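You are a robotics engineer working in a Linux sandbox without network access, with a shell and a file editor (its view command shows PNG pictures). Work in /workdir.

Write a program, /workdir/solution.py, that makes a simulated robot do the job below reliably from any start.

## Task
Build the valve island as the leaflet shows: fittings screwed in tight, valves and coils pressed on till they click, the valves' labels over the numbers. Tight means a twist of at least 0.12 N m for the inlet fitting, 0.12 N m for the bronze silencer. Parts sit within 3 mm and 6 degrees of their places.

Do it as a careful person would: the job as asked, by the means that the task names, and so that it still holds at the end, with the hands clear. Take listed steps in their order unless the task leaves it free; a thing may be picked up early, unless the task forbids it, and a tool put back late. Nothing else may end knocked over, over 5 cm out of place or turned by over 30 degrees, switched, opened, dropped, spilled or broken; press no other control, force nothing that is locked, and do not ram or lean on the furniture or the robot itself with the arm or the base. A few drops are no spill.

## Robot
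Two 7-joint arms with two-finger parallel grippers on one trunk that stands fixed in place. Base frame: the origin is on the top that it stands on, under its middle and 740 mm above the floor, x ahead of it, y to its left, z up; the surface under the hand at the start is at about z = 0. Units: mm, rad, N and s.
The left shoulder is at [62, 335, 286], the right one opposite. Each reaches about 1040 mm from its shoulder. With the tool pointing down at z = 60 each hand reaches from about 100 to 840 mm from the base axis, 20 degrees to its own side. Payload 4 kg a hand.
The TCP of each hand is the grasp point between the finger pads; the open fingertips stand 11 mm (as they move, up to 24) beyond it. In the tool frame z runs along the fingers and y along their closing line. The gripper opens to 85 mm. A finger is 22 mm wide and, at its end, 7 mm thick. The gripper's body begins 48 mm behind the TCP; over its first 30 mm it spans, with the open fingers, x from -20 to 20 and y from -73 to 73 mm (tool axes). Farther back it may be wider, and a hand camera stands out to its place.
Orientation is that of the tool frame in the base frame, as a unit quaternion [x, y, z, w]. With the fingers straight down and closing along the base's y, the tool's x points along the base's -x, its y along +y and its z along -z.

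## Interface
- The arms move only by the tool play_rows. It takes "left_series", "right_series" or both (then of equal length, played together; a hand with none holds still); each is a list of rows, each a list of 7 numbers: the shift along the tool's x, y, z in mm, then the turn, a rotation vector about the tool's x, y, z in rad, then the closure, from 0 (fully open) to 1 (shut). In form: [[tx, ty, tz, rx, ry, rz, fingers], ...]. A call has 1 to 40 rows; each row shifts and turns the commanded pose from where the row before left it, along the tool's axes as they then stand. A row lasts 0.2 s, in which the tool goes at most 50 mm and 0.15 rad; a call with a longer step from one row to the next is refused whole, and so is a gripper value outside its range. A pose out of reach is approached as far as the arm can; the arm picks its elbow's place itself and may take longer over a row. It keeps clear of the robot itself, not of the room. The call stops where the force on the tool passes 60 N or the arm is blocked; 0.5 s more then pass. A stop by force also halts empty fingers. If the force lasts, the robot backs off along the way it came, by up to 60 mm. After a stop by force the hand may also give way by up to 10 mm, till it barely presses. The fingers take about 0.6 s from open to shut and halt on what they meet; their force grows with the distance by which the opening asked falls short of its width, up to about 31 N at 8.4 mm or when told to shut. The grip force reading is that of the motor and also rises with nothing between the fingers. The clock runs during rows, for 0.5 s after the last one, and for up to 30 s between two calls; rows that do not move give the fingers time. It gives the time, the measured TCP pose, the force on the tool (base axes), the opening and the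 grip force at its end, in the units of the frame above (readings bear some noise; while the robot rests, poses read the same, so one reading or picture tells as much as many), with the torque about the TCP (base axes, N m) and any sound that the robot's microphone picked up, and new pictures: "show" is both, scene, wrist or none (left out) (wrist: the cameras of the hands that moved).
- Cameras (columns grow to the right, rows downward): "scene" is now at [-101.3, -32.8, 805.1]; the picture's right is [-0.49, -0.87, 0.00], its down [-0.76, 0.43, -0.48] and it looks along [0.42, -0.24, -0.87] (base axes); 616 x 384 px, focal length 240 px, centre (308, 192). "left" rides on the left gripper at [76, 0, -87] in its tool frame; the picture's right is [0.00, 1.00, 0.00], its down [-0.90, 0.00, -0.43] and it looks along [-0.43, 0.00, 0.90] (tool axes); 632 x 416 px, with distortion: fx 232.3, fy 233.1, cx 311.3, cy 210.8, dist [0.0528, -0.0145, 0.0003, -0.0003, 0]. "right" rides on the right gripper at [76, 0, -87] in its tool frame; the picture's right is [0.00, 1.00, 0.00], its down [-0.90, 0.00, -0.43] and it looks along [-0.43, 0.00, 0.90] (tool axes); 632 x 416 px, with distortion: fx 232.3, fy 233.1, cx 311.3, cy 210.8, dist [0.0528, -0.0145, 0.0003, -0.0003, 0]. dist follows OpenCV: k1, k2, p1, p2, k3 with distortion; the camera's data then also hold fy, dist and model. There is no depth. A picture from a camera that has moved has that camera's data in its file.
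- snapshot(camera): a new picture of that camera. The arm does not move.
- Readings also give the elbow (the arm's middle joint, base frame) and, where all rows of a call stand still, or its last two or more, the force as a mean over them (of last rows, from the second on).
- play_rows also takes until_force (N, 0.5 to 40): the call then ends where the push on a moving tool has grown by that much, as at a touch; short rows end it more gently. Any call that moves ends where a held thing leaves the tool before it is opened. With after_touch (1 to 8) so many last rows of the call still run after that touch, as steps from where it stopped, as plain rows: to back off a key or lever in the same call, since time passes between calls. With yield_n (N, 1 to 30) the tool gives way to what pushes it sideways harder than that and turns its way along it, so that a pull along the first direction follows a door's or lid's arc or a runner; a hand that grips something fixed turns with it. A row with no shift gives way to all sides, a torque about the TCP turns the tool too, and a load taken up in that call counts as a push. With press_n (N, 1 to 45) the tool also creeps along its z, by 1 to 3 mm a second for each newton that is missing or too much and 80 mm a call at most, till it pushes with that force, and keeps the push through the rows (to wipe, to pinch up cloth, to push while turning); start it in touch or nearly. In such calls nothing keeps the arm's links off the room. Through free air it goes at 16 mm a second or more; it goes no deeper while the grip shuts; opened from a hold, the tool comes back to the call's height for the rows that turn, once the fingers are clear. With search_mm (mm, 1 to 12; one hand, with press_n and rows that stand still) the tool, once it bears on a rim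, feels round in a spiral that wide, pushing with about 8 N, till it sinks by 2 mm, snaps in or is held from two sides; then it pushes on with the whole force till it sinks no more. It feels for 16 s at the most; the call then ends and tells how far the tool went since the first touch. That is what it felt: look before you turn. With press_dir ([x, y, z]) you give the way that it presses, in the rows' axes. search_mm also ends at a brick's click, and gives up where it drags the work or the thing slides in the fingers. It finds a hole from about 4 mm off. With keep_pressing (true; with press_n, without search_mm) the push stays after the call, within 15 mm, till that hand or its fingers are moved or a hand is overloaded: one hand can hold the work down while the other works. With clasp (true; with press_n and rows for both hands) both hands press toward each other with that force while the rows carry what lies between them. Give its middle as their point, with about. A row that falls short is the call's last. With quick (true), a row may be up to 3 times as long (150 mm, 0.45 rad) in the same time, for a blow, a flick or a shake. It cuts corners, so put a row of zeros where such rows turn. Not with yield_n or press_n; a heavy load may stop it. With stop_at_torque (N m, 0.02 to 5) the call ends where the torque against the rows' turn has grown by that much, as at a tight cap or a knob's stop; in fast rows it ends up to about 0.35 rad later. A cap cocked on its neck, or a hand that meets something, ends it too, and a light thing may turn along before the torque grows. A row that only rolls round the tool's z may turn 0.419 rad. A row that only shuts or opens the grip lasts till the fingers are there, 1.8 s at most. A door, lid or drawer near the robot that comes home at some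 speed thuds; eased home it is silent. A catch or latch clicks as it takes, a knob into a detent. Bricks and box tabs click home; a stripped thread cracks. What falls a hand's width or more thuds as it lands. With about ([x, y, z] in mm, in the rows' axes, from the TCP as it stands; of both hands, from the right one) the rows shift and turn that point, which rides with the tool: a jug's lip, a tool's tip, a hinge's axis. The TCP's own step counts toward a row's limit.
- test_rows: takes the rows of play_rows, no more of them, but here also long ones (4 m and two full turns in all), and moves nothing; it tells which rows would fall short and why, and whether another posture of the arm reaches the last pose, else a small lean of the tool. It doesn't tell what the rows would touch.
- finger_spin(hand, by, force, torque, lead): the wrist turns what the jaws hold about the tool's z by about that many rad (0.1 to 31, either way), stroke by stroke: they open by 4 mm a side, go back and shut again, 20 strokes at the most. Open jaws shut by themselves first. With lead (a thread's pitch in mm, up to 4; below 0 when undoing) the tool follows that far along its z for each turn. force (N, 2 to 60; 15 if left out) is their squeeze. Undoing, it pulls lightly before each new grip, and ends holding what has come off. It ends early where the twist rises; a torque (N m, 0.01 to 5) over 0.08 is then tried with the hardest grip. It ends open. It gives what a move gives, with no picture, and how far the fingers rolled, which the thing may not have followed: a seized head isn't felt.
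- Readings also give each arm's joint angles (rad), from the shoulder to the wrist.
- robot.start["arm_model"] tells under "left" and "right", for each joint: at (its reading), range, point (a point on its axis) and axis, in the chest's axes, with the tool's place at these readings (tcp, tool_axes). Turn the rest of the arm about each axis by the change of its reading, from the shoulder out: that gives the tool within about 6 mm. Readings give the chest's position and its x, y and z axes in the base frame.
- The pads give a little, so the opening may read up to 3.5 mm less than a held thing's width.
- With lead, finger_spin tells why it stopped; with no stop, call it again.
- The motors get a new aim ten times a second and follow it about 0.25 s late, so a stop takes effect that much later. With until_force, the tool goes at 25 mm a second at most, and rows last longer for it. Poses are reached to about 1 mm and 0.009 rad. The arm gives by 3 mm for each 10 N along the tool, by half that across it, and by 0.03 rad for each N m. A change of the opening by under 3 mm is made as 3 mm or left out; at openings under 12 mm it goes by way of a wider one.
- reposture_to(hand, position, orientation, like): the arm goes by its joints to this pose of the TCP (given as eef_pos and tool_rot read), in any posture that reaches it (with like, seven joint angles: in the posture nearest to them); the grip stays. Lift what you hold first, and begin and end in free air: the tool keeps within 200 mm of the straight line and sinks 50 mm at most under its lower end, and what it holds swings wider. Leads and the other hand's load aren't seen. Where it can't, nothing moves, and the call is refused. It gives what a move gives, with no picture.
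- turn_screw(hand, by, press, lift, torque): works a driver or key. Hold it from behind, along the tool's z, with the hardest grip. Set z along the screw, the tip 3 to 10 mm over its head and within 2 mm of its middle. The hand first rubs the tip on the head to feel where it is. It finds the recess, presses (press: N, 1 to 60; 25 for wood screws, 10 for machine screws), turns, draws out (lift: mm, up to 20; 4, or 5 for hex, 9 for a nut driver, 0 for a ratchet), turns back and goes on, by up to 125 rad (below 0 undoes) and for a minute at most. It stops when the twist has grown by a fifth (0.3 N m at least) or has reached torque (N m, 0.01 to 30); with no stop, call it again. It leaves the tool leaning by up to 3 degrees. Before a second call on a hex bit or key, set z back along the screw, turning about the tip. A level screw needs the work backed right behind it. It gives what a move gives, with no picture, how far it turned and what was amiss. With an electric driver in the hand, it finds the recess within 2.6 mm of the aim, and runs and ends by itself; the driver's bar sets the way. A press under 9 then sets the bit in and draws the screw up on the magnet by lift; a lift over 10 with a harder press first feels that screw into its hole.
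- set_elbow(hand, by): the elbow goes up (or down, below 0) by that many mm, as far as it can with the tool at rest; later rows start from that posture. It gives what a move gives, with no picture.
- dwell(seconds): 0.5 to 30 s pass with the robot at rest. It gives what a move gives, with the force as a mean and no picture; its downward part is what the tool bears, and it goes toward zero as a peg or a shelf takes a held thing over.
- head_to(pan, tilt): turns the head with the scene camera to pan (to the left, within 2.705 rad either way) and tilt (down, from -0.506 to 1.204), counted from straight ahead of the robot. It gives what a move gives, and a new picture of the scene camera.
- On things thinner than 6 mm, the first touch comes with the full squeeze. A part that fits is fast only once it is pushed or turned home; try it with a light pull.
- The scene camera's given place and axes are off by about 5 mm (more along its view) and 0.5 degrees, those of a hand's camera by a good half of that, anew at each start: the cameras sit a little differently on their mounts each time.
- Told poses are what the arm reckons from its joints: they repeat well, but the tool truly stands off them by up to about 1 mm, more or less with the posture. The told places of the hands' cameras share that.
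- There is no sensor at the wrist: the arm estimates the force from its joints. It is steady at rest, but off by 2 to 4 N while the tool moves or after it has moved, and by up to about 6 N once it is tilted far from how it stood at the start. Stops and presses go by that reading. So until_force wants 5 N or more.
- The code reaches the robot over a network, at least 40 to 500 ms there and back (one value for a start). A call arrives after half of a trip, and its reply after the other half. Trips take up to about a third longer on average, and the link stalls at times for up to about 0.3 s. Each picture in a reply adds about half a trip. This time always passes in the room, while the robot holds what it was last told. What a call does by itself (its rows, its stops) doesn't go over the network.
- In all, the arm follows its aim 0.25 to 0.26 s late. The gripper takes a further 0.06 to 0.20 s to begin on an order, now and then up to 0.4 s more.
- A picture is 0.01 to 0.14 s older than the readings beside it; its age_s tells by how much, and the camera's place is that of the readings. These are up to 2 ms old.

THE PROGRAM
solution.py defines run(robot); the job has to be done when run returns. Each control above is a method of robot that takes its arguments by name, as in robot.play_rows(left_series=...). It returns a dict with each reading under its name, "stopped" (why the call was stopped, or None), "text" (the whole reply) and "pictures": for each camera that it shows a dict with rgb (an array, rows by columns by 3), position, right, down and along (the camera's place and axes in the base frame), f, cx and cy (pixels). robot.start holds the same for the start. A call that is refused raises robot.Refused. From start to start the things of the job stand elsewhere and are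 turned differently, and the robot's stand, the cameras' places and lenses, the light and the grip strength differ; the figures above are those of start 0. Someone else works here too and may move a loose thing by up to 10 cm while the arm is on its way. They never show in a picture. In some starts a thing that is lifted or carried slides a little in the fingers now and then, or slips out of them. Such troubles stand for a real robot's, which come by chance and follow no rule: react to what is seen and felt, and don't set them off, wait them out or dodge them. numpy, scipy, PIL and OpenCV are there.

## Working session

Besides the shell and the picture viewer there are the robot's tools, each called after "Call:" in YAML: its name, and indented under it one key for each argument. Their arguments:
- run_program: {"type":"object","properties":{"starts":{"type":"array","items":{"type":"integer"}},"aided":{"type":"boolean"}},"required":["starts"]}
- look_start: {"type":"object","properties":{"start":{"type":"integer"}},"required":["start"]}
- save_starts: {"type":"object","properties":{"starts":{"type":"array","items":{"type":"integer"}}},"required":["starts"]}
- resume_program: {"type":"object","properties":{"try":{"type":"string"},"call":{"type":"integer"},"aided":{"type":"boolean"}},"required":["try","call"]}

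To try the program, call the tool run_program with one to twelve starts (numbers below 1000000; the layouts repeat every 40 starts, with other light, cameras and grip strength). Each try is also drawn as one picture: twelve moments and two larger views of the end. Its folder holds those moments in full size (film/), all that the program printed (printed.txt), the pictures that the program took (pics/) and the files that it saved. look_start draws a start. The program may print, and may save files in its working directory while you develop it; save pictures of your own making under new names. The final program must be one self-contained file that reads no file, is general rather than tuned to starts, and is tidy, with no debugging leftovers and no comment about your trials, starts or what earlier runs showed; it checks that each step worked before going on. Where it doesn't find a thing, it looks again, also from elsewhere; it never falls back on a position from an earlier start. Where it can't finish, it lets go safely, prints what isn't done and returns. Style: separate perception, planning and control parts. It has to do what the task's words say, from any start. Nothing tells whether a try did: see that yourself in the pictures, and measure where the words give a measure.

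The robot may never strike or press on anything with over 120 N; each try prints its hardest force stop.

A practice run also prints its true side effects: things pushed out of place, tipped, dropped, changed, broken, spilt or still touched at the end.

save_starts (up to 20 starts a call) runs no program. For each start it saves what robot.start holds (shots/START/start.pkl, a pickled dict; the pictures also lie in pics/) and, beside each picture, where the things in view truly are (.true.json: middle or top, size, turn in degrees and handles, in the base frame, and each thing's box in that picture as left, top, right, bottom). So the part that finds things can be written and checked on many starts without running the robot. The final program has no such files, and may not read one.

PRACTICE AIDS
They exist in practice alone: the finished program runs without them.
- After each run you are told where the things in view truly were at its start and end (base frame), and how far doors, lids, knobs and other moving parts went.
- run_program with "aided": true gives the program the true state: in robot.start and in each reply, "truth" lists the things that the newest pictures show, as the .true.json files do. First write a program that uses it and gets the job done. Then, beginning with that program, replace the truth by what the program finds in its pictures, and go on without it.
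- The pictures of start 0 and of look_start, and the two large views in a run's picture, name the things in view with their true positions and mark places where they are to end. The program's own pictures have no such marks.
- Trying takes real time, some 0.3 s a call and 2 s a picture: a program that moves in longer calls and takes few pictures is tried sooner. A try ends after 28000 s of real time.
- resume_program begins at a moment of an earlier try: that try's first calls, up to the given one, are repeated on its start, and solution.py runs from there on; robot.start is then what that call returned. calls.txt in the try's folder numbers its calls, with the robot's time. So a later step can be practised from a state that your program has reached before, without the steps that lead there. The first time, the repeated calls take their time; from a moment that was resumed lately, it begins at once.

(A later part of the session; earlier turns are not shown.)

```bash
cd /workdir && cat dev/p0_basics.py dev/p1_shapes.py dev/p2_things.py
```

```text
"""Builds the valve island: fittings screwed in, valves and coils pressed on.

The parts of this file, in order: geometry, shapes, perception, planning, control, the job.
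Units are mm, rad and N. A pose is a 4 x 4 matrix that maps a thing's frame into the base frame.
"""
from collections import Counter, namedtuple
from contextlib import suppress
from copy import copy
from functools import cached_property, lru_cache
from itertools import islice, product

import cv2
import numpy as np
from scipy.ndimage import gaussian_filter
from scipy.sparse.csgraph import dijkstra
from scipy.spatial.transform import Rotation

# ======================================================================================
# Geometry
# ======================================================================================

X, Y, Z = np.eye(3)
DEG = np.pi / 180


def unit(v):
    v = np.asarray(v, float)
    return v / np.maximum(np.linalg.norm(v, axis=-1, keepdims=True), 1e-12)


def pose(axes=None, origin=(0, 0, 0)):
    T = np.eye(4)
    if axes is not None:
        T[:3, :3] = axes
    T[:3, 3] = origin
    return T


def shift(x=0.0, y=0.0, z=0.0):
    return pose(None, (x, y, z))


def turn(axis, angle):
    return pose(cv2.Rodrigues(np.asarray(axis, float) * angle)[0])


def twist(motion):
    """The pose for a shift (first three numbers) and a rotation vector (last three)."""
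    motion = np.asarray(motion, float)
    return pose(cv2.Rodrigues(motion[3:].copy())[0], motion[:3])


def inverse(T):
    return pose(T[:3, :3].T, -T[:3, :3].T @ T[:3, 3])


def carry(T, points):
    return np.asarray(points, float) @ T[:3, :3].T + T[:3, 3]


def aim(z, x, origin=(0, 0, 0)):
    """The pose with this z axis whose x axis is nearest to x."""
    z = unit(z)
    x = unit(np.asarray(x, float) - z * np.dot(x, z))
    return pose(np.column_stack([x, np.cross(z, x), z]), origin)


def heading(angle):
    return np.array([np.cos(angle), np.sin(angle), 0.0])


def bearing(v):
    return float(np.arctan2(v[1], v[0]))


def rotation_between(A, B):
    """The rotation vector, in A's axes, that turns pose A into pose B."""
    return Rotation.from_matrix(A[:3, :3].T @ B[:3, :3]).as_rotvec()


def angle_between(A, B):
    return float(np.linalg.norm(rotation_between(A, B)))


def distance(A, B):
    return float(np.linalg.norm(A[:3, 3] - B[:3, 3]))


def blend(A, B, share):
    """The pose that share of the way from A to B."""
    T = A @ turn(rotation_between(A, B), share)
    T[:3, 3] = A[:3, 3] + share * (B[:3, 3] - A[:3, 3])
    return T


def raised(T, height):
    return shift(z=height) @ T


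def ground(centre, reach, spacing, z=0.0):
    """A square grid of points on a level."""
    steps = np.arange(-reach, reach + spacing / 2, spacing)
    return np.stack(np.meshgrid(centre[0] + steps, centre[1] + steps, z, indexing="ij"), -1)[:, :, 0]


def lattice(*spans):
    """All the rows of values from minus to plus each span's reach, in that span's steps."""
    return np.array(list(product(*(np.arange(-reach, reach + step / 2, step) for reach, step in spans))))


def wrap(angle):
    return (angle + np.pi) % (2 * np.pi) - np.pi


# ======================================================================================
# Shapes: what the things look like and how much room they take
# ======================================================================================

class Solid:
    """A convex piece between two level rings of corners, each in anticlockwise order."""

    def __init__(self, low, high, paint=None, smooth=False, top_paint=None, lines="all"):
        """lines tells which of its edges pictures are searched for: all, outline, top or none."""
        self.low, self.high = np.asarray(low, float), np.asarray(high, float)
        self.paint, self.top_paint, self.smooth, self.lines = paint, top_paint, smooth, lines
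        self.sides = unit(np.cross(np.roll(self.low, -1, 0) - self.low, self.high - self.low))
        self.normals = np.vstack([self.sides, -Z, Z])
        self.offsets = np.r_[(self.sides * self.low).sum(1), -self.low[0, 2], self.high[0, 2]]

    def edges(self):
        """Each edge's two ends, the normals of its two faces, and whether it is a crease."""
        for k, side in enumerate(self.sides):
            following, crease = (k + 1) % len(self.sides), self.lines != "outline"
            if self.lines != "none":
                yield self.high[k], self.high[following], side, Z, crease
            if self.lines in ("all", "outline"):
                yield self.low[k], self.low[following], side, -Z, crease
                yield self.low[k], self.high[k], side, self.sides[k - 1], crease and not self.smooth

    def skin(self, spacing):
        """Points spread evenly over the faces, each with its normal and its paint."""
        height = self.high[0, 2] - self.low[0, 2]
        lengths = np.linalg.norm(np.roll(self.low, -1, 0) - self.low, axis=1)
        marks = np.r_[0, np.cumsum(lengths)]
        for way, share in product(marks[-1] * middles(marks[-1], spacing), middles(height, spacing)):
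            k = np.searchsorted(marks, way) - 1
            ring = self.low + share * (self.high - self.low)
            step = (ring[(k + 1) % len(ring)] - ring[k]) * (way - marks[k]) / lengths[k]
            yield ring[k] + step, self.sides[k], self.paint
        top_paint = self.paint if self.top_paint is None else self.top_paint
        for ring, normal, paint in ((self.low, -Z, self.paint), (self.high, Z, top_paint)):
            start, size = ring.min(0), np.ptp(ring, axis=0)
            for a, b in product(middles(size[0], spacing), middles(size[1], spacing)):
                point = start + size * (a, b, 0)
                if (self.normals @ point - self.offsets).max() < 1e-6:
                    yield point, normal, paint


def middles(length, spacing):
    """The middles, as shares of a length, of its equal pieces of about that spacing."""
    count = max(1, int(length / spacing + 0.537))
    return (np.arange(count) + 0.5) / count


def circle(radius, z, at=(0, 0), corners=20):
    angles = np.arange(corners) * 2 * np.pi / corners
    return np.column_stack([at[0] + radius * np.cos(angles), at[1] + radius * np.sin(angles),
                            np.full(corners, z)])


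def rectangle(xs, ys, z):
    (left, right), (near, far) = sorted(xs), sorted(ys)
    return [(left, near, z), (right, near, z), (right, far, z), (left, far, z)]


def box(xs, ys, zs, paint=None, **style):
    return Solid(*(rectangle(xs, ys, z) for z in zs), paint, **style)


def centred_box(length, width, zs, paint=None, **style):
    return box((-length / 2, length / 2), (-width / 2, width / 2), zs, paint, **style)


def rod(radii, zs, paint=None, at=(0, 0), **style):
    radii = np.broadcast_to(radii, 2)
    return Solid(circle(radii[0], zs[0], at), circle(radii[1], zs[1], at), paint, True, **style)


def hexagon(flats, zs, paint):
    return Solid(*(circle(flats / np.sqrt(3), z, corners=6) for z in zs), paint)


class Shape:
    """Solids in one frame, with rings drawn on their top faces and spots of other paint."""

    def __init__(self, solids, rings=(), spots=(), spacing=2.5, grain=4.0):
        self.solids = solids
        self.normals = np.vstack([solid.normals for solid in solids])
        self.offsets = np.concatenate([solid.offsets for solid in solids])
        self.starts = np.cumsum([0] + [len(solid.offsets) for solid in solids[:-1]])
        self.corners = np.vstack([ring for solid in solids for ring in (solid.low, solid.high)])
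        self.middle = (self.corners.min(0) + self.corners.max(0)) / 2
        self.radius = np.linalg.norm(self.corners - self.middle, axis=1).max()
        edges = [edge for solid in solids for edge in solid.edges()]
        edges += [(a, b, Z, Z, True) for ring in rings for a, b in zip(ring, np.roll(ring, -1, 0))]
        marks = [(a + share * (b - a), unit(b - a), first, second, crease)
                 for a, b, first, second, crease in edges
                 for share in middles(np.linalg.norm(b - a), spacing)]
        if marks:
            self.edge, self.tangent, self.first, self.second, self.crease = map(np.array, zip(*marks))
        marks = [(*mark, k) for k, solid in enumerate(solids) if solid.paint for mark in solid.skin(grain) if mark[2]]
        if marks:
            outer = self.depth(np.array([mark[0] + 0.3 * mark[1] for mark in marks])) > 0
            marks = [mark for mark, keep in zip(marks, outer) if keep] + [(*spot, len(solids)) for spot in spots]
            self.skin, self.facing, self.paint, self.piece = map(np.array, zip(*marks))

    def depth(self, points):
        """About how far each point is outside the shape; below zero inside it."""
        heights = points @ self.normals.T - self.offsets
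        return np.maximum.reduceat(heights, self.starts, axis=-1).min(-1)

    def hides(self, points, eye, margin=-0.15):
        """Whether the shape, grown by the margin, is in the way from the eye to each point."""
        room = self.offsets + margin - self.normals @ eye
        rate = (points - eye) @ self.normals.T
        share = room / np.where(np.abs(rate) < 1e-9, 1e-9, rate)
        enter = np.maximum.reduceat(np.where(rate < -1e-9, share, 0), self.starts, axis=1)
        leave = np.minimum.reduceat(np.where(rate < -1e-9, 1, share), self.starts, axis=1)
        return (enter < np.minimum(leave, 1)).any(1)

    def edges_seen(self, eye):
        """The indices of the edge points that show from this eye."""
        sight = eye - self.edge
        first, second = (sight * self.first).sum(1) > 0, (sight * self.second).sum(1) > 0
        index = np.flatnonzero((first ^ second) | (self.crease & first))
        return index[~self.hides(self.edge[index], eye)]

    def outline_seen(self, eye, gap):
        """Points that show from this eye just outside the shape's outline."""
        sight = unit(eye - self.edge)
        first, second = (sight * self.first).sum(1), (sight * self.second).sum(1)
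        outward = unit(np.abs(second)[:, None] * self.first + np.abs(first)[:, None] * self.second)
        beyond = (self.edge + gap * outward - 60 * sight)[first * second < 0]
        return beyond[~self.hides(beyond, eye, gap / 2)]

    def skin_seen(self, eye):
        """The indices of the surface points that show from this eye, and their weights.

        A point counts by how squarely it shows, and for more on a small piece.
        """
        square = (unit(eye - self.skin) * self.facing).sum(1)
        index = np.flatnonzero(square > 0.15)
        index = index[~self.hides(self.skin[index], eye)]
        areas = np.bincount(self.piece[index], square[index])
        return index, square[index] / np.sqrt(areas[self.piece[index]] + 3)


# --- The work -------------------------------------------------------------------------
# The manifold's frame: origin on the bench under its middle, x away from the numbers,
# y towards the inlet. A part's frame: origin under its foot, z up as it is fitted; a
# valve's label is at its -x end.

DECK = 30.0
PIN_X, PIN_HEIGHT = (-20.0, 8.0), 6.5
STATION_Y = [38.0 * (2.5 - k) for k in range(6)]
INLET_PORT, EXHAUST_PORTS = (0.0, 143.0), [(25.0, -143.0), (-25.0, -143.0)]
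RACK_TOP, RACK_HOLES = 12.0, [(0.0, y) for y in (-55.0, 0.0, 55.0)]
VALVE_TOP, STEM_TOP, STEM_X = 26.0, 47.0, 26.0
COIL_HEIGHT = 22.0
THREAD = 8.0

# The leaflet: the valves from station 1 to 6, each with its number of stems.
VALVE_ROW = [("red", 2), ("white", 1), ("blue", 2), ("yellow", 1), ("green", 1), ("orange", 2)]

MANIFOLD = Shape(
    [centred_box(90, 326, (0, DECK), "pale", lines="top"), centred_box(96, 356, (0, 6), lines="none")]
    + [rod((4.0, 3.3), (DECK, DECK + PIN_HEIGHT - 0.3), None, at, lines="outline")
       for at in product(PIN_X, STATION_Y)],
    rings=[circle(6.7, DECK - 0.9, at) for at in [INLET_PORT] + EXHAUST_PORTS], spacing=4, grain=12)
RACK = Shape(
    [centred_box(36, 156, (0, RACK_TOP), "slate", lines="top"), centred_box(40, 176, (0, 3), lines="none")],
    rings=[circle(6.8, RACK_TOP, at) for at in RACK_HOLES], spacing=3, grain=8)
VALVE_BODY = Shape([centred_box(82, 20, (0, VALVE_TOP))], spacing=1000)


class Kind:
    """A sort of part.

    rests lists its poses on the bench, and guises those of them that look different;
    mark is the solid whose paint tells it best.
    """

    def __init__(self, name, family, shape, mark, rests, paints, stems=()):
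        self.name, self.family, self.shape, self.mark = name, family, shape, mark
        self.rests, self.paints, self.stems = rests, paints, stems
        self.guises = rests[:2] if len(stems) == 2 else rests
        self.mark_middle = (mark.low.mean(0) + mark.high.mean(0)) / 2

    def turned_guises(self, step):
        """Each guise at every bearing that looks different, so many degrees apart, with the guise's number."""
        for number, resting in enumerate(self.guises):
            is_round = self.family != "valve" and rest_of(resting) != "lying"
            for yaw in [0] if is_round else np.arange(0, 360, step) * DEG:
                yield number, yaw, turn(Z, yaw) @ resting


def rest_of(T):
    return "upright" if T[2, 2] > 0.7 else "inverted" if T[2, 2] < -0.7 else "lying"


def valve_kind(colour, count):
    """Either end may have the label, so they have no paint; the stems mirror the body."""
    paint, stems = "pale" if colour == "white" else colour, (STEM_X, -STEM_X)[:count]
    solids = [centred_box(82, 20, (0, 8), "pale"), centred_box(82, 20, (8, VALVE_TOP), paint)]
    solids += [centred_box(83, 17, (10, 24), lines="none")]
    solids += [rod(4.4, (VALVE_TOP, STEM_TOP - 1), f"pale {paint}", (x, 0), lines="outline") for x in stems]
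    lying = [shift(z=10) @ turn(X, side * 90 * DEG) @ shift(z=-17) for side in (1, -1)]
    return Kind(colour + " valve", "valve", Shape(solids), solids[1], [np.eye(4)] + lying, (paint,), stems)


def fitting_kind(name, nut_paint, head, droop, paints):
    solids = [rod(6, (0, THREAD), "bronze", lines="outline"), hexagon(20, (THREAD, 20), nut_paint)] + head
    lying = shift(z=11.5) @ turn(Y, 90 * DEG + droop) @ shift(z=-20)
    on_head = shift(z=head[-1].high[0, 2]) @ turn(X, np.pi)
    return Kind(name, "fitting", Shape(solids, spacing=2, grain=3.5), head[-1], [np.eye(4), lying, on_head], paints)


def coil_kind():
    ring = [(point, Z, "pale mat") for point in circle(7.4, COIL_HEIGHT, corners=12)]
    bore = [(point, Z, "dark") for point in circle(2.5, COIL_HEIGHT, corners=5)]
    solids = [rod(10.7, (0, COIL_HEIGHT), "dark slate", top_paint="", lines="outline"),
              rod(11.05, (13.5, 18.5), "bronze pale", top_paint="", lines="none")]
    shape = Shape(solids, [circle(9.45, COIL_HEIGHT), circle(5.45, COIL_HEIGHT)], ring + bore, 2, 4.4)
    lying = shift(z=10.7) @ turn(Y, 90 * DEG) @ shift(z=-COIL_HEIGHT / 2)
    on_head = shift(z=COIL_HEIGHT) @ turn(X, np.pi)
    return Kind("coil", "coil", shape, solids[0], [np.eye(4), lying, on_head], ("dark", "pale bronze"))


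VALVES = [valve_kind(colour, count) for colour, count in VALVE_ROW]
INLET = fitting_kind("inlet fitting", "pale slate", [rod(9.5, (20, 32), "pale"), rod(9.7, (32, 36), "blue")],
                     0.0, ("pale", "blue"))
SILENCER = fitting_kind("silencer", "bronze", [rod((8.7, 7.7), (20, 43.5), "bronze")], 7 * DEG, ("bronze",))
COIL = coil_kind()

Seat = namedtuple("Seat", "name kind place")
"""Where a part belongs, in the manifold's frame."""

# The seats in the order of the leaflet's steps.
SEATS = [
    Seat("inlet fitting", INLET, shift(*INLET_PORT, DECK - THREAD)),
    *(Seat(f"silencer {k + 1}", SILENCER, shift(*port, DECK - THREAD)) for k, port in enumerate(EXHAUST_PORTS)),
    *(Seat(f"{kind.name} at station {k + 1}", kind, shift(0, STATION_Y[k], DECK)) for k, kind in enumerate(VALVES)),
    *(Seat(f"{'rear' if x > 0 else 'front'} coil at station {k + 1}", COIL, shift(x, STATION_Y[k], DECK + VALVE_TOP))
      for k, kind in enumerate(VALVES) for x in kind.stems),
]
NEEDED = Counter(seat.kind for seat in SEATS)


# --- The robot ------------------------------------------------------------------------

HANDS = ("left", "right")
FULL_OPENING = 85
HAND_CAMERA = aim((-0.430, 0, 0.903), Y, (76.35, 0, -86.8))
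PALM = [box((-20, 20), (-45, 45), (-95, -47)), rod(41, (-170, -88)),
        box((-57, -30), (-20, 20), (-118, -73))]
CAMERA_BODY = [box((67, 104), (-14, 14), (-112, -73)), box((35, 91), (-47, 47), (-162, -132))]
MAST_RINGS = np.linspace(rectangle((-40, 15), (-17, 17), 110), rectangle((-150, -65), (-17, 17), 650), 5)
MAST = Shape([rod(53, (0, 48)), rod(47, (48, 66)), box((-125, 75), (-29, 29), (86, 110)),
              *map(Solid, MAST_RINGS, MAST_RINGS[1:])], spacing=1000)
COLUMN = Shape([rod(48, (0, 335))], spacing=1000)


def finger_reach(width):
    """How far the fingertips stand beyond the TCP at this opening."""
    return np.sqrt(57.5 ** 2 - (width / 2 - 5.5) ** 2) - 33.0


def fingers(width, pieces):
    """Boxes for both fingers; a piece is its half width, its span outward and its span up."""
    tip = finger_reach(width)
    return [box((-half, half), side * (width / 2 + np.array(out)), (tip - up[1], tip - up[0]))
            for side in (1, -1) for half, out, up in pieces]


@lru_cache(maxsize=None)
def finger_outline(width):
    """The fingers and the palm without the linkage, which hides little of a held part."""
    pieces = [(11, (0, 7), (0, 37.5)), (7, (7, 13), (7, 26)), (14, (4, 22), (26, 44))]
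    return Shape(fingers(width, pieces) + PALM, spacing=1000)


@lru_cache(maxsize=None)
def hand_solids(width):
    solids, tip, gap = list(finger_outline(width).solids), finger_reach(width), width / 2
    for side in (1, -1):
        knuckle = side * np.array([15, 62 + gap / 7])
        solids += [box((-19, 19), (side * max(gap - 14, 3), side * (gap + 16)), (-92, tip - 40)),
                   box((-13, 13), knuckle, (-96, tip - 82)),
                   Solid(rectangle((-13, 13), knuckle, tip - 82),
                         rectangle((-13, 13), (side * (gap + 8), side * (gap + 32)), tip - 44))]
    return solids


@lru_cache(maxsize=None)
def hand_outline(width):
    """The hand as it blocks its own camera."""
    return Shape(hand_solids(width), spacing=1000)


def pads(width):
    """The finger pads as the hand's camera sees them."""
    solids = []
    for pad in fingers(width, [(10.8, (0.1, 6.8), (4.0, 38.0))]):
        tip = pad.high * (0.7, 1, 1) + (0, 0, 3.0)
        solids += [pad, Solid(pad.high, tip, lines="outline")]
    return Shape(solids, spacing=2)


def ball_angles(turns, sign):
    """The angles about z, y and z that make up these rotations; the middle one has that sign."""
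    return np.column_stack([np.arctan2(sign * turns[:, 1, 2], sign * turns[:, 0, 2]),
                            sign * np.arccos(np.clip(turns[:, 2, 2], -1, 1)),
                            np.arctan2(sign * turns[:, 2, 1], -sign * turns[:, 2, 0])])


class Arm:
    """The kinematics of one arm, for many postures at once."""

    LINKS = ((0, 1, 48), (1, 3, 52), (3, 5, 48), (5, 6, 44), (6, 7, 95))

    def __init__(self, model, chest):
        self.at = np.array(model["at"])
        self.limits = np.array(model["range"])
        self.points = carry(chest, model["point"])
        self.axes = unit(np.array(model["axis"]) @ chest[:3, :3].T)
        x, _, z = model["tool_axes"]
        self.tool = chest @ aim(z, x, model["tcp"])
        self.foot = self.points[0] * (1, 1, 0)
        (tool,), (points,), (axes,) = self.forward(np.zeros(7))
        self.signs = np.sign(axes.sum(1))
        self.shoulder = self.foot + Z * points[1, 2]
        self.lengths = np.diff([points[1, 2], points[3, 2], points[5, 2], tool[2, 3]])
        self.mounting = tool[:3, :3]

    def forward(self, joints):
        """The tool poses, and the points and directions of the joints' axes."""
        joints = np.atleast_2d(joints)
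        R, t = np.broadcast_to(np.eye(3), (len(joints), 3, 3)), np.zeros((len(joints), 3))
        points, axes = [], []
        for point, axis, angle in zip(self.points, self.axes, (joints - self.at).T[:, :, None, None]):
            points.append(R @ point + t)
            axes.append(R @ axis)
            K = np.cross(np.eye(3), axis)
            R = R @ (np.eye(3) + np.sin(angle) * K + (1 - np.cos(angle)) * (K @ K))
            t = points[-1] - R @ point
        T = np.tile(np.eye(4), (len(joints), 1, 1))
        T[:, :3, :3], T[:, :3, 3] = R, t
        return T @ self.tool, np.stack(points, 1), np.stack(axes, 1)

    def backward(self, tools, swivel, wrist):
        """The joint angles for tool poses, not numbers where those are too far or too near.

        swivel is the elbow's angle from its highest place, wrist the sign of the wrist's bend.
        """
        upper, fore, hand = self.lengths
        span = tools[:, :3, 3] - hand * tools[:, :3, 2] - self.shoulder
        far, along = np.linalg.norm(span, axis=1, keepdims=True), unit(span)
        cosine = (upper ** 2 + far ** 2 - fore ** 2) / (2 * upper * far)
        cosine = np.where(np.abs(cosine) < 1, cosine, np.nan)
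        up, swivel = unit(Z - along * along[:, 2:]), np.reshape(swivel, (-1, 1))
        out = up * np.cos(swivel) + np.cross(along, up) * np.sin(swivel)
        first = along * cosine + out * np.sqrt(1 - cosine ** 2)
        second, hinge = (span - upper * first) / fore, np.cross(out, along)
        above, below = (np.stack([np.cross(hinge, link), hinge, link], -1) for link in (first, second))
        rest = below.transpose(0, 2, 1) @ tools[:, :3, :3] @ self.mounting.T
        return self.signs * np.column_stack([
            ball_angles(above, np.where(above[:, 2, 0] < 0, 1, -1)),
            np.arccos(np.clip((first * second).sum(1), -1, 1)), ball_angles(rest, wrist)])

    def swivel(self, joints):
        """The elbow's angle from its highest place."""
        points = self.forward(joints)[1][0]
        along, elbow = unit(points[5] - points[1]), points[3] - points[1]
        up = unit(Z - along * along[2])
        return np.arctan2(elbow @ np.cross(along, up), elbow @ up)

    def allows(self, joints, slack):
        return ((joints > self.limits[:, 0] + slack) & (joints < self.limits[:, 1] - slack)).all(-1)

    def hanging(self, towards, reach, height, roll):
        """The posture with the tool pointing down at that bearing, reach and height from the foot."""
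        tool = aim(-Z, Y, self.foot + reach * heading(towards) + height * Z)
        return np.r_[self.backward(tool[None], 0, 1)[0, :6], roll]

    def parked(self, joints):
        """The posture in which the arm waits, out at its own side."""
        return self.hanging(np.sign(self.foot[1]) * 125 * DEG, 330, 360, np.clip(joints[6], -2.5, 2.5))

    @cached_property
    def vias(self):
        """High postures by way of which the arm may get from one posture to another."""
        return [self.hanging(towards * DEG, reach, height, 0) for towards in range(-140, 141, 35)
                for reach, height in ((170, 380), (360, 360), (330, 180), (520, 360))]

    def outline(self, joints, margin):
        """The links, and last the hand, as shapes with their poses."""
        (tool,), (points,), _ = self.forward(joints)
        points = np.vstack([self.foot, points[1:], tool[:3, 3] - 60 * tool[:3, 2]])
        return [(link_shape(round(np.linalg.norm(points[b] - points[a]), -1), radius + margin),
                 aim(points[b] - points[a], (0.6, 0.7, 0.01), points[a])) for a, b, radius in self.LINKS]


@lru_cache(maxsize=None)
def link_shape(length, radius):
    ends = [circle(1.05 * radius, z, corners=10) for z in (-radius, length + radius)]
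    return Shape([Solid(*ends, lines="none")])
```

```bash
cd /workdir && cat dev/p3_view.py
```

```text
# ======================================================================================
# Perception
# ======================================================================================

def cloud(paint, share, mean, spread, ties):
    """A cluster of a paint's colours (see View.colours), from its spreads and their correlations."""
    ab, av, bv = ties
    covariance = np.outer(spread, spread) * [[1, ab, av], [ab, 1, bv], [av, bv, 1]]
    return paint, share, mean, np.linalg.inv(np.linalg.cholesky(covariance))


PAINT_CLOUDS = [cloud(*row) for row in [
    ("mat", 3.86, (0.01, 0.0, 0.01), (0.02, 0.017, 0.065), (0.5, -0.1, 0.0)),
    ("mat", 0.14, (0.02, 0.01, -0.24), (0.023, 0.02, 0.13), (0.4, -0.1, 0.1)),
    ("mat", 0.05, (0.02, -0.01, -0.65), (0.03, 0.03, 0.25), (0.3, 0.0, 0.0)),
    ("pale", 1.1, (0.2, 0.08, 0.54), (0.027, 0.033, 0.242), (-0.5, -0.2, 0.5)),
    ("pale", 0.35, (0.1, -0.01, -0.3), (0.054, 0.04, 0.249), (0.4, 0.5, 0.6)),
    ("pale", 0.05, (0.32, -0.05, -0.04), (0.117, 0.127, 0.269), (-0.2, -0.2, 0.1)),
    ("dark", 0.53, (0.1, 0.06, -1.75), (0.094, 0.089, 0.275), (0.6, -0.5, -0.6)),
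    ("dark", 0.47, (0.15, -0.14, -1.08), (0.12, 0.116, 0.389), (-0.6, -0.2, 0.4)),
    ("slate", 0.25, (0.19, 0.15, -0.6), (0.025, 0.025, 0.17), (0.2, 0.0, 0.0)),
    ("bronze", 0.53, (0.39, -0.38, 0.07), (0.07, 0.104, 0.324), (-0.8, -0.5, 0.7)),
    ("bronze", 0.47, (0.26, -0.34, -0.5), (0.086, 0.14, 0.231), (-0.6, 0.0, 0.2)),
    ("red", 0.4, (1.07, 0.06, -0.13), (0.148, 0.048, 0.183), (-0.4, -0.3, 0.3)),
    ("red", 0.1, (0.89, -0.02, -0.89), (0.322, 0.052, 0.299), (-0.2, -0.4, 0.2)),
    ("blue", 0.44, (-0.16, 0.63, -0.05), (0.109, 0.081, 0.2), (-0.7, 0.3, -0.1)),
    ("blue", 0.16, (-0.21, 0.47, -0.62), (0.168, 0.203, 0.337), (-0.9, 0.4, -0.5)),
    ("yellow", 0.42, (0.4, -1.03, 0.21), (0.043, 0.259, 0.176), (-0.3, -0.1, 0.3)),
    ("yellow", 0.08, (0.34, -0.89, -0.6), (0.084, 0.391, 0.287), (-0.8, -0.3, 0.5)),
    ("green", 0.4, (-0.36, -0.22, -0.13), (0.119, 0.064, 0.156), (0.8, 0.3, 0.3)),
    ("green", 0.1, (-0.36, -0.26, -0.92), (0.198, 0.121, 0.298), (0.9, 0.6, 0.6)),
    ("orange", 0.41, (0.83, -0.46, 0.08), (0.065, 0.139, 0.167), (-0.7, -0.2, 0.3)),
    ("orange", 0.09, (0.74, -0.5, -0.79), (0.178, 0.231, 0.232), (-0.9, -0.3, 0.3)),
]]


def sample(image, pixels):
    """An image's values at fractional pixels, given in an array of any shape."""
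    flat = np.asarray(pixels, np.float32).reshape(-1, 2)
    rows = np.zeros((len(flat) // 1024 + 1, 1024, 2), np.float32)
    rows.reshape(-1, 2)[:len(flat)] = flat
    values = cv2.remap(image, rows, None, cv2.INTER_LINEAR, borderMode=cv2.BORDER_REPLICATE)
    return values.reshape(-1, *image.shape[2:])[:len(flat)].reshape(pixels.shape[:-1] + image.shape[2:])


class View:
    """A picture with its camera's pose and lens.

    robot and things list the shapes, each with its pose, that are known to block its sight.
    """

    def __init__(self, picture, camera, robot=(), things=(), known_mat=None):
        self.robot, self.things, self.known_mat = list(robot), list(things), known_mat
        self.rgb = np.asarray(picture["rgb"])[..., :3].astype(np.float32)
        self.camera, self.eye = camera, camera[:3, 3]
        self.focal = np.array([picture["f"], picture.get("fy", picture["f"])])
        self.centre = np.array([picture["cx"], picture["cy"]]) - 0.5
        self.lens = np.array(picture.get("dist", np.zeros(5)), float)
        self.size = np.array(self.rgb.shape[1::-1])
        self.tone = cv2.GaussianBlur(np.sqrt(self.rgb + 4), (0, 0), 0.6)

    def project(self, points):
        local = carry(inverse(self.camera), points)
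        flat = np.clip(local[..., :2] / np.maximum(local[..., 2:], 1e-3), -1.7, 1.7)
        x, y = flat[..., 0], flat[..., 1]
        k1, k2, p1, p2, k3 = self.lens
        r2 = np.minimum(x * x + y * y, 3.2)
        gain = 1 + r2 * (k1 + r2 * (k2 + r2 * k3))
        bent = np.stack([x * gain + 2 * p1 * x * y + p2 * (r2 + 2 * x * x),
                         y * gain + 2 * p2 * x * y + p1 * (r2 + 2 * y * y)], -1)
        return bent * self.focal + self.centre

    def scale(self, points):
        """Millimetres per pixel at these points."""
        return np.linalg.norm(np.asarray(points) - self.eye, axis=-1) / self.focal[0]

    def on_bench(self, points):
        """Where the lines of sight through these points meet the bench."""
        return self.eye + (points - self.eye) * self.eye[2] / np.maximum(self.eye[2] - points[..., 2:], 5)

    def frames(self, points, border=4):
        """Whether each point is in the picture."""
        pixels = self.project(points)
        return ((pixels > border) & (pixels < self.size - 1 - border)).all(-1)

    def shows(self, points, skip=None):
        """Whether each point is in the picture and behind no known thing."""
        seen, blockers = self.frames(points), [thing for thing in self.robot + self.things if thing[0] is not skip]
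        if blockers:
            offsets = np.array([carry(T, shape.middle) for shape, T in blockers]) - self.eye
            aside = (offsets ** 2).sum(1) - np.maximum(unit(points - self.eye) @ offsets.T, 0) ** 2
            near = seen[..., None] & (aside < [shape.radius ** 2 for shape, _ in blockers])
            for k in np.flatnonzero(near.reshape(-1, len(offsets)).any(0)):
                (shape, T), risk = blockers[k], near[..., k]
                seen[risk] &= ~shape.hides(carry(inverse(T), points[risk]), carry(inverse(T), self.eye), 0.4)
        return seen

    @cached_property
    def slopes(self):
        """Per pixel, the products of the tone's slopes across and down, summed over the colours."""
        across, down = (cv2.Sobel(self.tone, -1, *order, scale=1 / 8) for order in ((1, 0), (0, 1)))
        return np.dstack([(across * across).sum(2), (across * down).sum(2), (down * down).sum(2)])

    @cached_property
    def logs(self):
        """Per pixel, on a log scale: red to green, blue to green, brightness."""
        red, green, blue = np.log(cv2.GaussianBlur(self.rgb, (0, 0), 0.6) + 10).transpose(2, 0, 1)
        return np.dstack([red - green, blue - green, (red + green + blue) / 3])

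    @cached_property
    def mat(self):
        """The mat's colour; at first sight, the greenest that fills a good part of the picture."""
        logs, mat = self.logs[::6, ::6].reshape(-1, 3), self.known_mat
        if mat is None:
            lit = logs[logs[:, 2] > np.percentile(logs[:, 2], 90) - 1.1]
            mat = np.median(lit[lit[:, 0] <= np.percentile(lit[:, 0], 20)], 0)
        alike = logs[(np.abs(logs - mat) < (0.06, 0.06, 0.7)).all(1)]
        return np.median(alike, 0) if len(alike) > 200 else mat

    @cached_property
    def colours(self):
        """The logs against the mat's, with the unevenness of the light taken out."""
        colours = self.logs - self.mat
        coarse = colours[4::8, 4::8]
        on_mat = (np.abs(coarse) < (0.07, 0.07, 0.9)).all(2).astype(np.float32)
        light = cv2.GaussianBlur(on_mat * coarse[..., 2], (0, 0), 3) / (cv2.GaussianBlur(on_mat, (0, 0), 3) + 0.02)
        colours[..., 2] -= cv2.resize(light, tuple(self.size))
        return colours

    @cached_property
    def paints(self):
        """Per paint, a picture of how likely each pixel shows it."""
        odds = {}
        for paint, share, mean, inverse_spread in PAINT_CLOUDS:
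            miss = cv2.transform(self.colours - np.float32(mean), np.float32(inverse_spread))
            cloud = np.float32(share * np.linalg.det(inverse_spread)) / (1 + (miss * miss).sum(2) / 6) ** 4.5
            odds[paint] = odds.get(paint, 0) + cloud
        total = sum(odds.values()) + np.float32(1e-4)
        return {paint: cloud / total for paint, cloud in odds.items()}

    def likelihood(self, paints, pixels):
        """How likely each pixel shows one of these paints, given as words."""
        return sum(sample(self.paints[paint], pixels) for paint in set(paints.split()))


Edges = namedtuple("Edges", "index target normal weight")
FAINT = 0.45


def find_edges(view, shape, T, reach):
    """For each edge point that shows, the picture's edge within reach pixels across it."""
    index = shape.edges_seen(carry(inverse(T), view.eye))
    index = index[view.shows(carry(T, shape.edge[index]), skip=shape)]
    pixels = view.project(carry(T, shape.edge[index]))
    along = view.project(carry(T, shape.edge[index] + 0.5 * shape.tangent[index])) - pixels
    along = unit(along)
    normal = along[:, ::-1] * (1, -1)
    steps = np.arange(-np.ceil(2 * reach) - 2, np.ceil(2 * reach) + 3) * 0.5
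    lines = pixels[:, None] + steps[:, None] * normal[:, None]
    profile = sum(sample(view.tone, lines + side * along[:, None]) for side in (-0.8, 0, 0.8)) / 3
    slope = np.linalg.norm(profile[:, 2:] - profile[:, :-2], axis=2)
    before, at, after, steps = slope[:, :-2], slope[:, 1:-1], slope[:, 2:], steps[2:-2]
    worth = np.where((at >= before) & (at > after), at / (at + 0.6), 0) * np.exp(-(steps / reach) ** 2)
    best = np.arange(len(index)), worth.argmax(1)
    before, at, after = before[best], at[best], after[best]
    offset = steps[best[1]] + 0.25 * np.clip((after - before) / np.maximum(2 * at - before - after, 1e-6), -1, 1)
    weight = np.where(worth[best] > 0, at ** 2 / (at ** 2 + FAINT ** 2), 0)
    return Edges(index, pixels + offset[:, None] * normal, normal, weight)


def likeliest(view, shape, T, poses, count):
    """A few of the poses, all near T but well apart, that lay most of a shape's edges on the picture's."""
    edges = find_edges(view, shape, T, 1)
    if not len(edges.index):
        return [T]
    pixels = view.project(shape.edge[edges.index] @ poses[:, :3, :3].swapaxes(1, 2) + poses[:, None, :3, 3])
    across, down = edges.normal.T
    slope = (sample(view.slopes, pixels) * np.column_stack([across ** 2, 2 * across * down, down ** 2])).sum(-1)
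    scores, chosen = (slope / (slope + FAINT ** 2)).mean(1), []
    for _ in range(count):
        chosen.append(scores.argmax())
        scores[np.linalg.norm(pixels - pixels[chosen[-1]], axis=-1).mean(1) < 2] = -1
    return list(poses[chosen])


def edge_misses(view, shape, T, edges):
    return ((view.project(carry(T, shape.edge[edges.index])) - edges.target) * edges.normal).sum(1)


def settle(misses, weight, values, spread, tolerance):
    """One robust Gauss-Newton step; spread is how far each value is expected from zero."""
    base = misses(values)
    slopes = np.column_stack([(misses(values + 0.01 * step) - base) / 0.01 for step in np.diag(spread)])
    weight = weight / (1 + (base / tolerance) ** 2) ** 2
    normal = slopes.T @ (slopes * weight[:, None]) + np.eye(len(spread))
    return values - spread * np.linalg.solve(normal, slopes.T @ (weight * base) + values / spread)


def refine(pieces, posed, spread, reaches):
    """The pose that best lays shapes' edges on the pictures'.

    A piece is a view, a shape and the shape's place in the frame that is sought; posed maps
    free values, each expected within its spread of zero, to that frame's pose.
    """
    values, spread = np.zeros(len(spread)), np.array(spread, float)
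    for reach in reaches:
        found = [find_edges(view, shape, posed(values) @ place, reach) for view, shape, place in pieces]

        def misses(values):
            T = posed(values)
            return np.concatenate([edge_misses(view, shape, T @ place, edges)
                                   for (view, shape, place), edges in zip(pieces, found)])

        values = settle(misses, np.concatenate([edges.weight for edges in found]), values, spread, reach / 2)
    return posed(values)


def refine_resting(view, shape, T, reaches, rolls=False):
    """Refines a pose by sliding and swivelling it on its support, and maybe by rolling it."""
    middle = carry(T, shape.middle)

    def posed(values):
        moved = shift(*(middle + (*values[:2], 0))) @ turn(Z, values[2]) @ shift(*-middle) @ T
        return moved @ turn(Z, values[3]) if rolls else moved

    return refine([(view, shape, np.eye(4))], posed, (4, 4, 0.1, 0.3)[:3 + rolls], reaches)


def edge_support(view, shape, T):
    """The share of the shape's visible edges that the picture bears out."""
    edges = find_edges(view, shape, T, 1.5)
    fit = edges.weight * np.exp(-(edge_misses(view, shape, T, edges) / 1.1) ** 2)
    return float(fit.mean()) if len(fit) else 0.0


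def paint_agreement(view, shape, index, pixels):
    """How likely the pixels (one for each skin point, along the last axis) have one of that point's paints."""
    agreement = np.zeros(pixels.shape[:-1])
    for paints in set(shape.paint[index]):
        own = shape.paint[index] == paints
        agreement[..., own] = view.likelihood(paints, pixels[..., own, :])
    return agreement


class Sighting:
    """How well a picture bears out a part at a pose, each from 0 to 1.

    share is how much of it shows; paint and edge are how well its colours and edges agree;
    free is how much of what shows next to it, known things apart, is bare mat, and spill
    how much of that has the part's own paint.
    """

    def __init__(self, view, kind, T):
        self.kind, self.pose, shape = kind, T, kind.shape
        eye, self.scale = carry(inverse(T), view.eye), view.scale(carry(T, shape.middle))
        index, weight = shape.skin_seen(eye)
        points = carry(T, shape.skin[index])
        shown = weight * view.shows(points, skip=shape)
        self.share = shown.sum() / max(weight.sum(), 1e-6)
        self.paint = shown @ paint_agreement(view, shape, index, view.project(points)) / max(shown.sum(), 1e-6)
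        self.edge = edge_support(view, shape, T)
        beyond = view.on_bench(carry(T, shape.outline_seen(eye, 1.5 + 2.5 * self.scale)))
        beyond = view.project(beyond[view.shows(beyond, skip=shape)])
        self.free = (view.likelihood("mat", beyond).sum() + 3) / (len(beyond) + 4)
        self.spill = view.likelihood(kind.paints[0], beyond).sum() / (len(beyond) + 4)
        self.merit = self.paint ** 2 * self.edge * np.sqrt(self.free)
        self.credible = self.share > 0.5 and (self.paint > 0.6 and self.edge > 0.27 or self.paint > 0.4 and self.edge > 0.7)
        self.convincing = (self.credible and self.share > 0.6 and self.free > 0.55 and self.spill < 0.17
                           and self.merit > 0.18)


def sight(view, kind, T, slack=3.0):
    """Fits a resting part to the picture, starting from a pose within about slack mm of its true one."""
    reach = np.clip(slack / view.scale(T[:3, 3]), 2, 5)
    T = refine_resting(view, kind.shape, T, (reach, reach, 0.7 * reach, 1.5))
    rolls = kind.family == "fitting" and rest_of(T) == "lying"
    return Sighting(view, kind, refine_resting(view, kind.shape, best_roll(view, kind, T), (1.5, 1.2), rolls))


def best_roll(view, kind, T):
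    """A part's pose, with a fitting's hexagon turned as it shows."""
    rolls = range(0, 60, 10) if kind.family == "fitting" else [0]
    return max((T @ turn(Z, roll * DEG) for roll in rolls), key=lambda rolled: edge_support(view, kind.shape, rolled))


@lru_cache(maxsize=None)
def nudges(radius):
    """Level moves that shift and swivel a part of that radius by a few mm."""
    return np.array([shift(x, y) @ turn(Z, arc / radius) for x, y, arc in lattice((8, 1), (8, 1), (4.5, 1.5))])


def polished(view, seen):
    """The best fit within a few mm of a sighting."""
    kind, middle = seen.kind, carry(seen.pose, seen.kind.shape.middle)
    trials = shift(*middle) @ nudges(kind.shape.radius) @ shift(*-middle) @ seen.pose
    return best_of([seen] + [sight(view, kind, T, 0) for T in likeliest(view, kind.shape, seen.pose, trials, 4)])


def best_sighting(view, kind, place):
    """The best way to see a part of this kind resting about this place, or None."""
    shape, trials = kind.shape, []
    slides = (ground((0, 0), 4, 1) * (4.0 if kind.family == "valve" else 2.5)).reshape(-1, 1, 3)
    for rest, yaw, T in kind.turned_guises(15):
        T = shift(*(place - carry(T, shape.middle))[:2]) @ T
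        eye = carry(inverse(T), view.eye)
        index, weight = (values[::1 + len(values) // 100] for values in shape.skin_seen(eye))
        inside = paint_agreement(view, shape, index, view.project(carry(T, shape.skin[index]) + slides))
        beyond = view.on_bench(carry(T, shape.outline_seen(eye, 5)[::4]))
        free = sample(view.paints["mat"], view.project(beyond + slides)).mean(1)
        scores = inside @ weight / weight.sum() * (0.6 + 0.4 * free)
        trials.append((scores.max(), rest, yaw, shift(*slides[scores.argmax(), 0]) @ T))
    trials.sort(key=lambda trial: -trial[0])
    chosen = []
    for score, rest, yaw, T in trials:
        fresh = all(rest != other[0] or abs(wrap(yaw - other[1])) > 20 * DEG for other in chosen)
        if fresh and score > max(0.35, 0.75 * trials[0][0]) and len(chosen) < 6:
            chosen.append((rest, yaw, T))
    best = best_of(sight(view, kind, T) for _, _, T in chosen)
    return polished(view, best) if best and best.credible else best


def best_of(sightings):
    return max(filter(None, sightings), key=lambda seen: seen.merit, default=None)


def weakest_sighting(views, kind, T):
    return min((Sighting(view, kind, T) for view in views), key=lambda seen: seen.merit)


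def sight_on_deck(views, kind, place, reach):
    """The best way to see in several pictures a part on the manifold's deck or pins, with its mark near a place."""
    slides, fits = np.array([shift(*step) for step in lattice((reach, 2), (reach, 2))]), []
    for (_, _, T), level in product(kind.turned_guises(10), (DECK, DECK + PIN_HEIGHT)):
        T = shift(*(place - carry(T, kind.mark_middle))[:2], level) @ T
        T, = likeliest(views[0], kind.shape, T, slides @ T, 1)
        fits.append(weakest_sighting(views, kind, refine_resting(views[0], kind.shape, T, (3, 2))))
    fits.sort(key=lambda seen: -seen.merit)
    return best_of(weakest_sighting(views, kind, polished(views[0], seen).pose) for seen in fits[:5])


def sight_anyhow(views, kind, place):
    """The best way to see in several pictures a part that is turned anyhow and has its mark about this place."""
    shape, mark = kind.shape, kind.mark_middle
    index = np.arange(0, len(shape.skin), 1 + len(shape.skin) // 120)
    axes = unit([point for point in lattice((1, 0.4), (1, 0.4), (1, 0.4)) if np.abs(point).max() > 0.9])
    rolls = range(0, 360, 20) if kind.family == "valve" else [0]
    poses = np.array([aim(axis, Z, place) @ turn(Z, roll * DEG) @ shift(*-mark) for axis, roll in product(axes, rolls)])
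    points = shape.skin[index] @ poses[:, :3, :3].swapaxes(1, 2) + poses[:, None, :3, 3]
    normals, slides = shape.facing[index] @ poses[:, :3, :3].swapaxes(1, 2), lattice((4, 4), (4, 4), (4, 4))
    scores = np.zeros((len(slides), len(poses)))
    for view in views:
        weight = np.maximum(normals @ unit(view.eye - place), 0) / np.sqrt(np.bincount(shape.piece)[shape.piece[index]])
        for row, slide in zip(scores, slides):
            row += (paint_agreement(view, shape, index, view.project(points + slide)) * weight).sum(1) / weight.sum(1)
    best, fits = scores.max(0), []
    for _ in range(10):
        k = best.argmax()
        best[np.einsum("nij,ij->n", poses[:, :3, :3], poses[k, :3, :3]) > 1 + 2 * np.cos(35 * DEG)] = -1
        T = shift(*slides[scores[:, k].argmax()]) @ poses[k]
        for reaches in ((5, 4, 3), (3, 2, 1.5)):
            pivot = best_roll(views[0], kind, T) @ shift(*shape.middle)
            T = refine([(view, shape, np.eye(4)) for view in views], lambda values: pivot @ twist(values) @ shift(*-shape.middle),
                       (4, 4, 4, 0.15, 0.15, 0.15), reaches)
        fits.append(weakest_sighting(views, kind, T))
    return best_of(fits)


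def seeds(view, kind, grid, pixels, allowed):
    """The middles of the patches with the kind's paints, in a grid of points that show at these pixels."""
    blur = (8.0 if kind.family == "valve" else 5.0) / np.linalg.norm(grid[0, 1] - grid[0, 0])
    shares = [cv2.GaussianBlur(view.likelihood(paints, pixels) * allowed, (0, 0), blur) for paints in kind.paints]
    strength = sum(shares)
    mixed = np.min([cv2.GaussianBlur(share, (0, 0), blur) for share in shares], 0) > 0.025
    peaks = (strength >= cv2.dilate(strength, np.ones((7, 7)))) & (strength > 0.4) & mixed
    points, weights, middles = grid[strength > 0.25], strength[strength > 0.25], []
    for middle in grid[peaks][np.argsort(-strength[peaks])]:
        for _ in range(3):
            near = np.linalg.norm(points - middle, axis=1) < kind.shape.radius
            middle = np.average(points[near], 0, weights[near])
        if all(np.linalg.norm(middle - other) > 8 for other in middles):
            middles.append(middle)
    return middles


def find_block(view, shape, centre, reach):
    """The likeliest pose of a long block of one paint within reach of a place, and its score (0 to 1)."""
    block, spacing = shape.solids[0], 5.0
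    half = block.high.max(0)
    grid = ground(centre, reach + half[1], spacing, half[2])
    votes = (sample(view.paints[block.paint], view.project(grid)) - 0.5) * view.shows(grid, skip=shape)
    offsets, trials = ground((0, 0), spacing * (half[1] // spacing + 8), spacing), []
    for yaw in np.arange(-90, 90, 3) * DEG:
        outside = (np.abs(carry(turn(Z, -yaw), offsets)) - half)[..., :2].max(-1)
        inner, band = outside < 0, (outside >= 0) & (outside < 24)
        scores = cv2.filter2D(np.float32(votes), -1, inner / inner.sum() - band / band.sum(),
                              borderType=cv2.BORDER_CONSTANT)
        trials.append((shift(*grid.reshape(-1, 3)[scores.argmax(), :2]) @ turn(Z, yaw), float(scores.max())))
    return max(trials, key=lambda trial: trial[1])


def fit_block(view, shape, rough):
    """The exact pose of a block, whichever way round it lies, and how well its edges agree."""
    starts = [rough @ shift(x, y) for x, y in product((-7, 0, 7), (-9, 0, 9))]
    near = max((refine_resting(view, shape, T, (5, 4, 3, 2)) for T in starts),
               key=lambda T: edge_support(view, shape, T))
    poses = [refine_resting(view, shape, near @ turn(Z, yaw), (4, 3, 2, 1.5, 1.2)) for yaw in (0, np.pi)]
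    return max(((T, edge_support(view, shape, T)) for T in poses), key=lambda fit: fit[1])


def label_evidence(view, kind, T):
    """Above zero where the picture has a coloured valve's label at its -x end, below at the other."""
    plain, painted = (next(np.array(mean[:2]) for paint, _, mean, _ in PAINT_CLOUDS if paint == wanted)
                      for wanted in ("pale", kind.paints[0]))
    for end in (-1, 1):
        points = carry(T, [(41 * end, y, z) for y in range(-5, 6, 2) for z in range(14, 21, 2)])
        square = unit(view.eye - points.mean(0)) @ T[:3, 0] * end
        if 12 * square / view.scale(points[0]) > 4 and view.shows(points, skip=kind.shape).all():
            hue = sample(view.colours, view.project(points))[:, :2].mean(0)
            tint = (hue - plain) @ (painted - plain) / np.sum((painted - plain) ** 2)
            return end * float(np.clip((tint - 0.45) / 0.2, -1, 1))
    return 0.0


def stem_evidence(view, kind, T):
    """Above zero where the picture has a valve's only stem at its +x end, below at the other."""
    eye, evidence = carry(inverse(T), view.eye), 0.0
    for end in (-1, 1):
        points = carry(T, [(STEM_X * end, 0, z) for z in range(30, 45, 2)])
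        behind = view.on_bench(points)
        free = view.shows(behind, skip=kind.shape) & ~VALVE_BODY.hides(carry(inverse(T), behind), eye, 2)
        pixels = view.project(points[free])
        evidence += end * (sample(view.paints["pale"], pixels) - sample(view.paints["mat"], pixels)).sum() / 6
    return float(evidence)


class HandCamera:
    """A hand's camera, whose true place on the hand is learnt from how it sees the open pads."""

    def __init__(self):
        self.place, self.pad_views, self.mat = HAND_CAMERA, [], None

    def learn(self, picture, width):
        if width < FULL_OPENING - 2 or len(self.pad_views) >= 4:
            return
        view, shape, told = View(picture, np.eye(4)), pads(width), inverse(HAND_CAMERA)
        self.pad_views.append((view, shape, np.eye(4)))

        def fitted(start):
            return refine(self.pad_views, lambda values: twist(values) @ start,
                          (3, 3, 3, 0.002, 0.002, 0.002), (2.5, 2, 1.5, 1.2))

        def support(T):
            return sum(edge_support(view, shape, T) for view, shape, _ in self.pad_views)

        trials = np.array([shift(*offset) @ told for offset in lattice((7, 0.7), (7, 0.7), (14, 2))])
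        starts = likeliest(view, shape, told, trials, 4) + [inverse(pose(HAND_CAMERA[:3, :3], self.place[:3, 3]))]
        self.place = inverse(max(map(fitted, starts), key=support))


def told_camera(picture):
    return aim(picture["along"], picture["right"], picture["position"])
```

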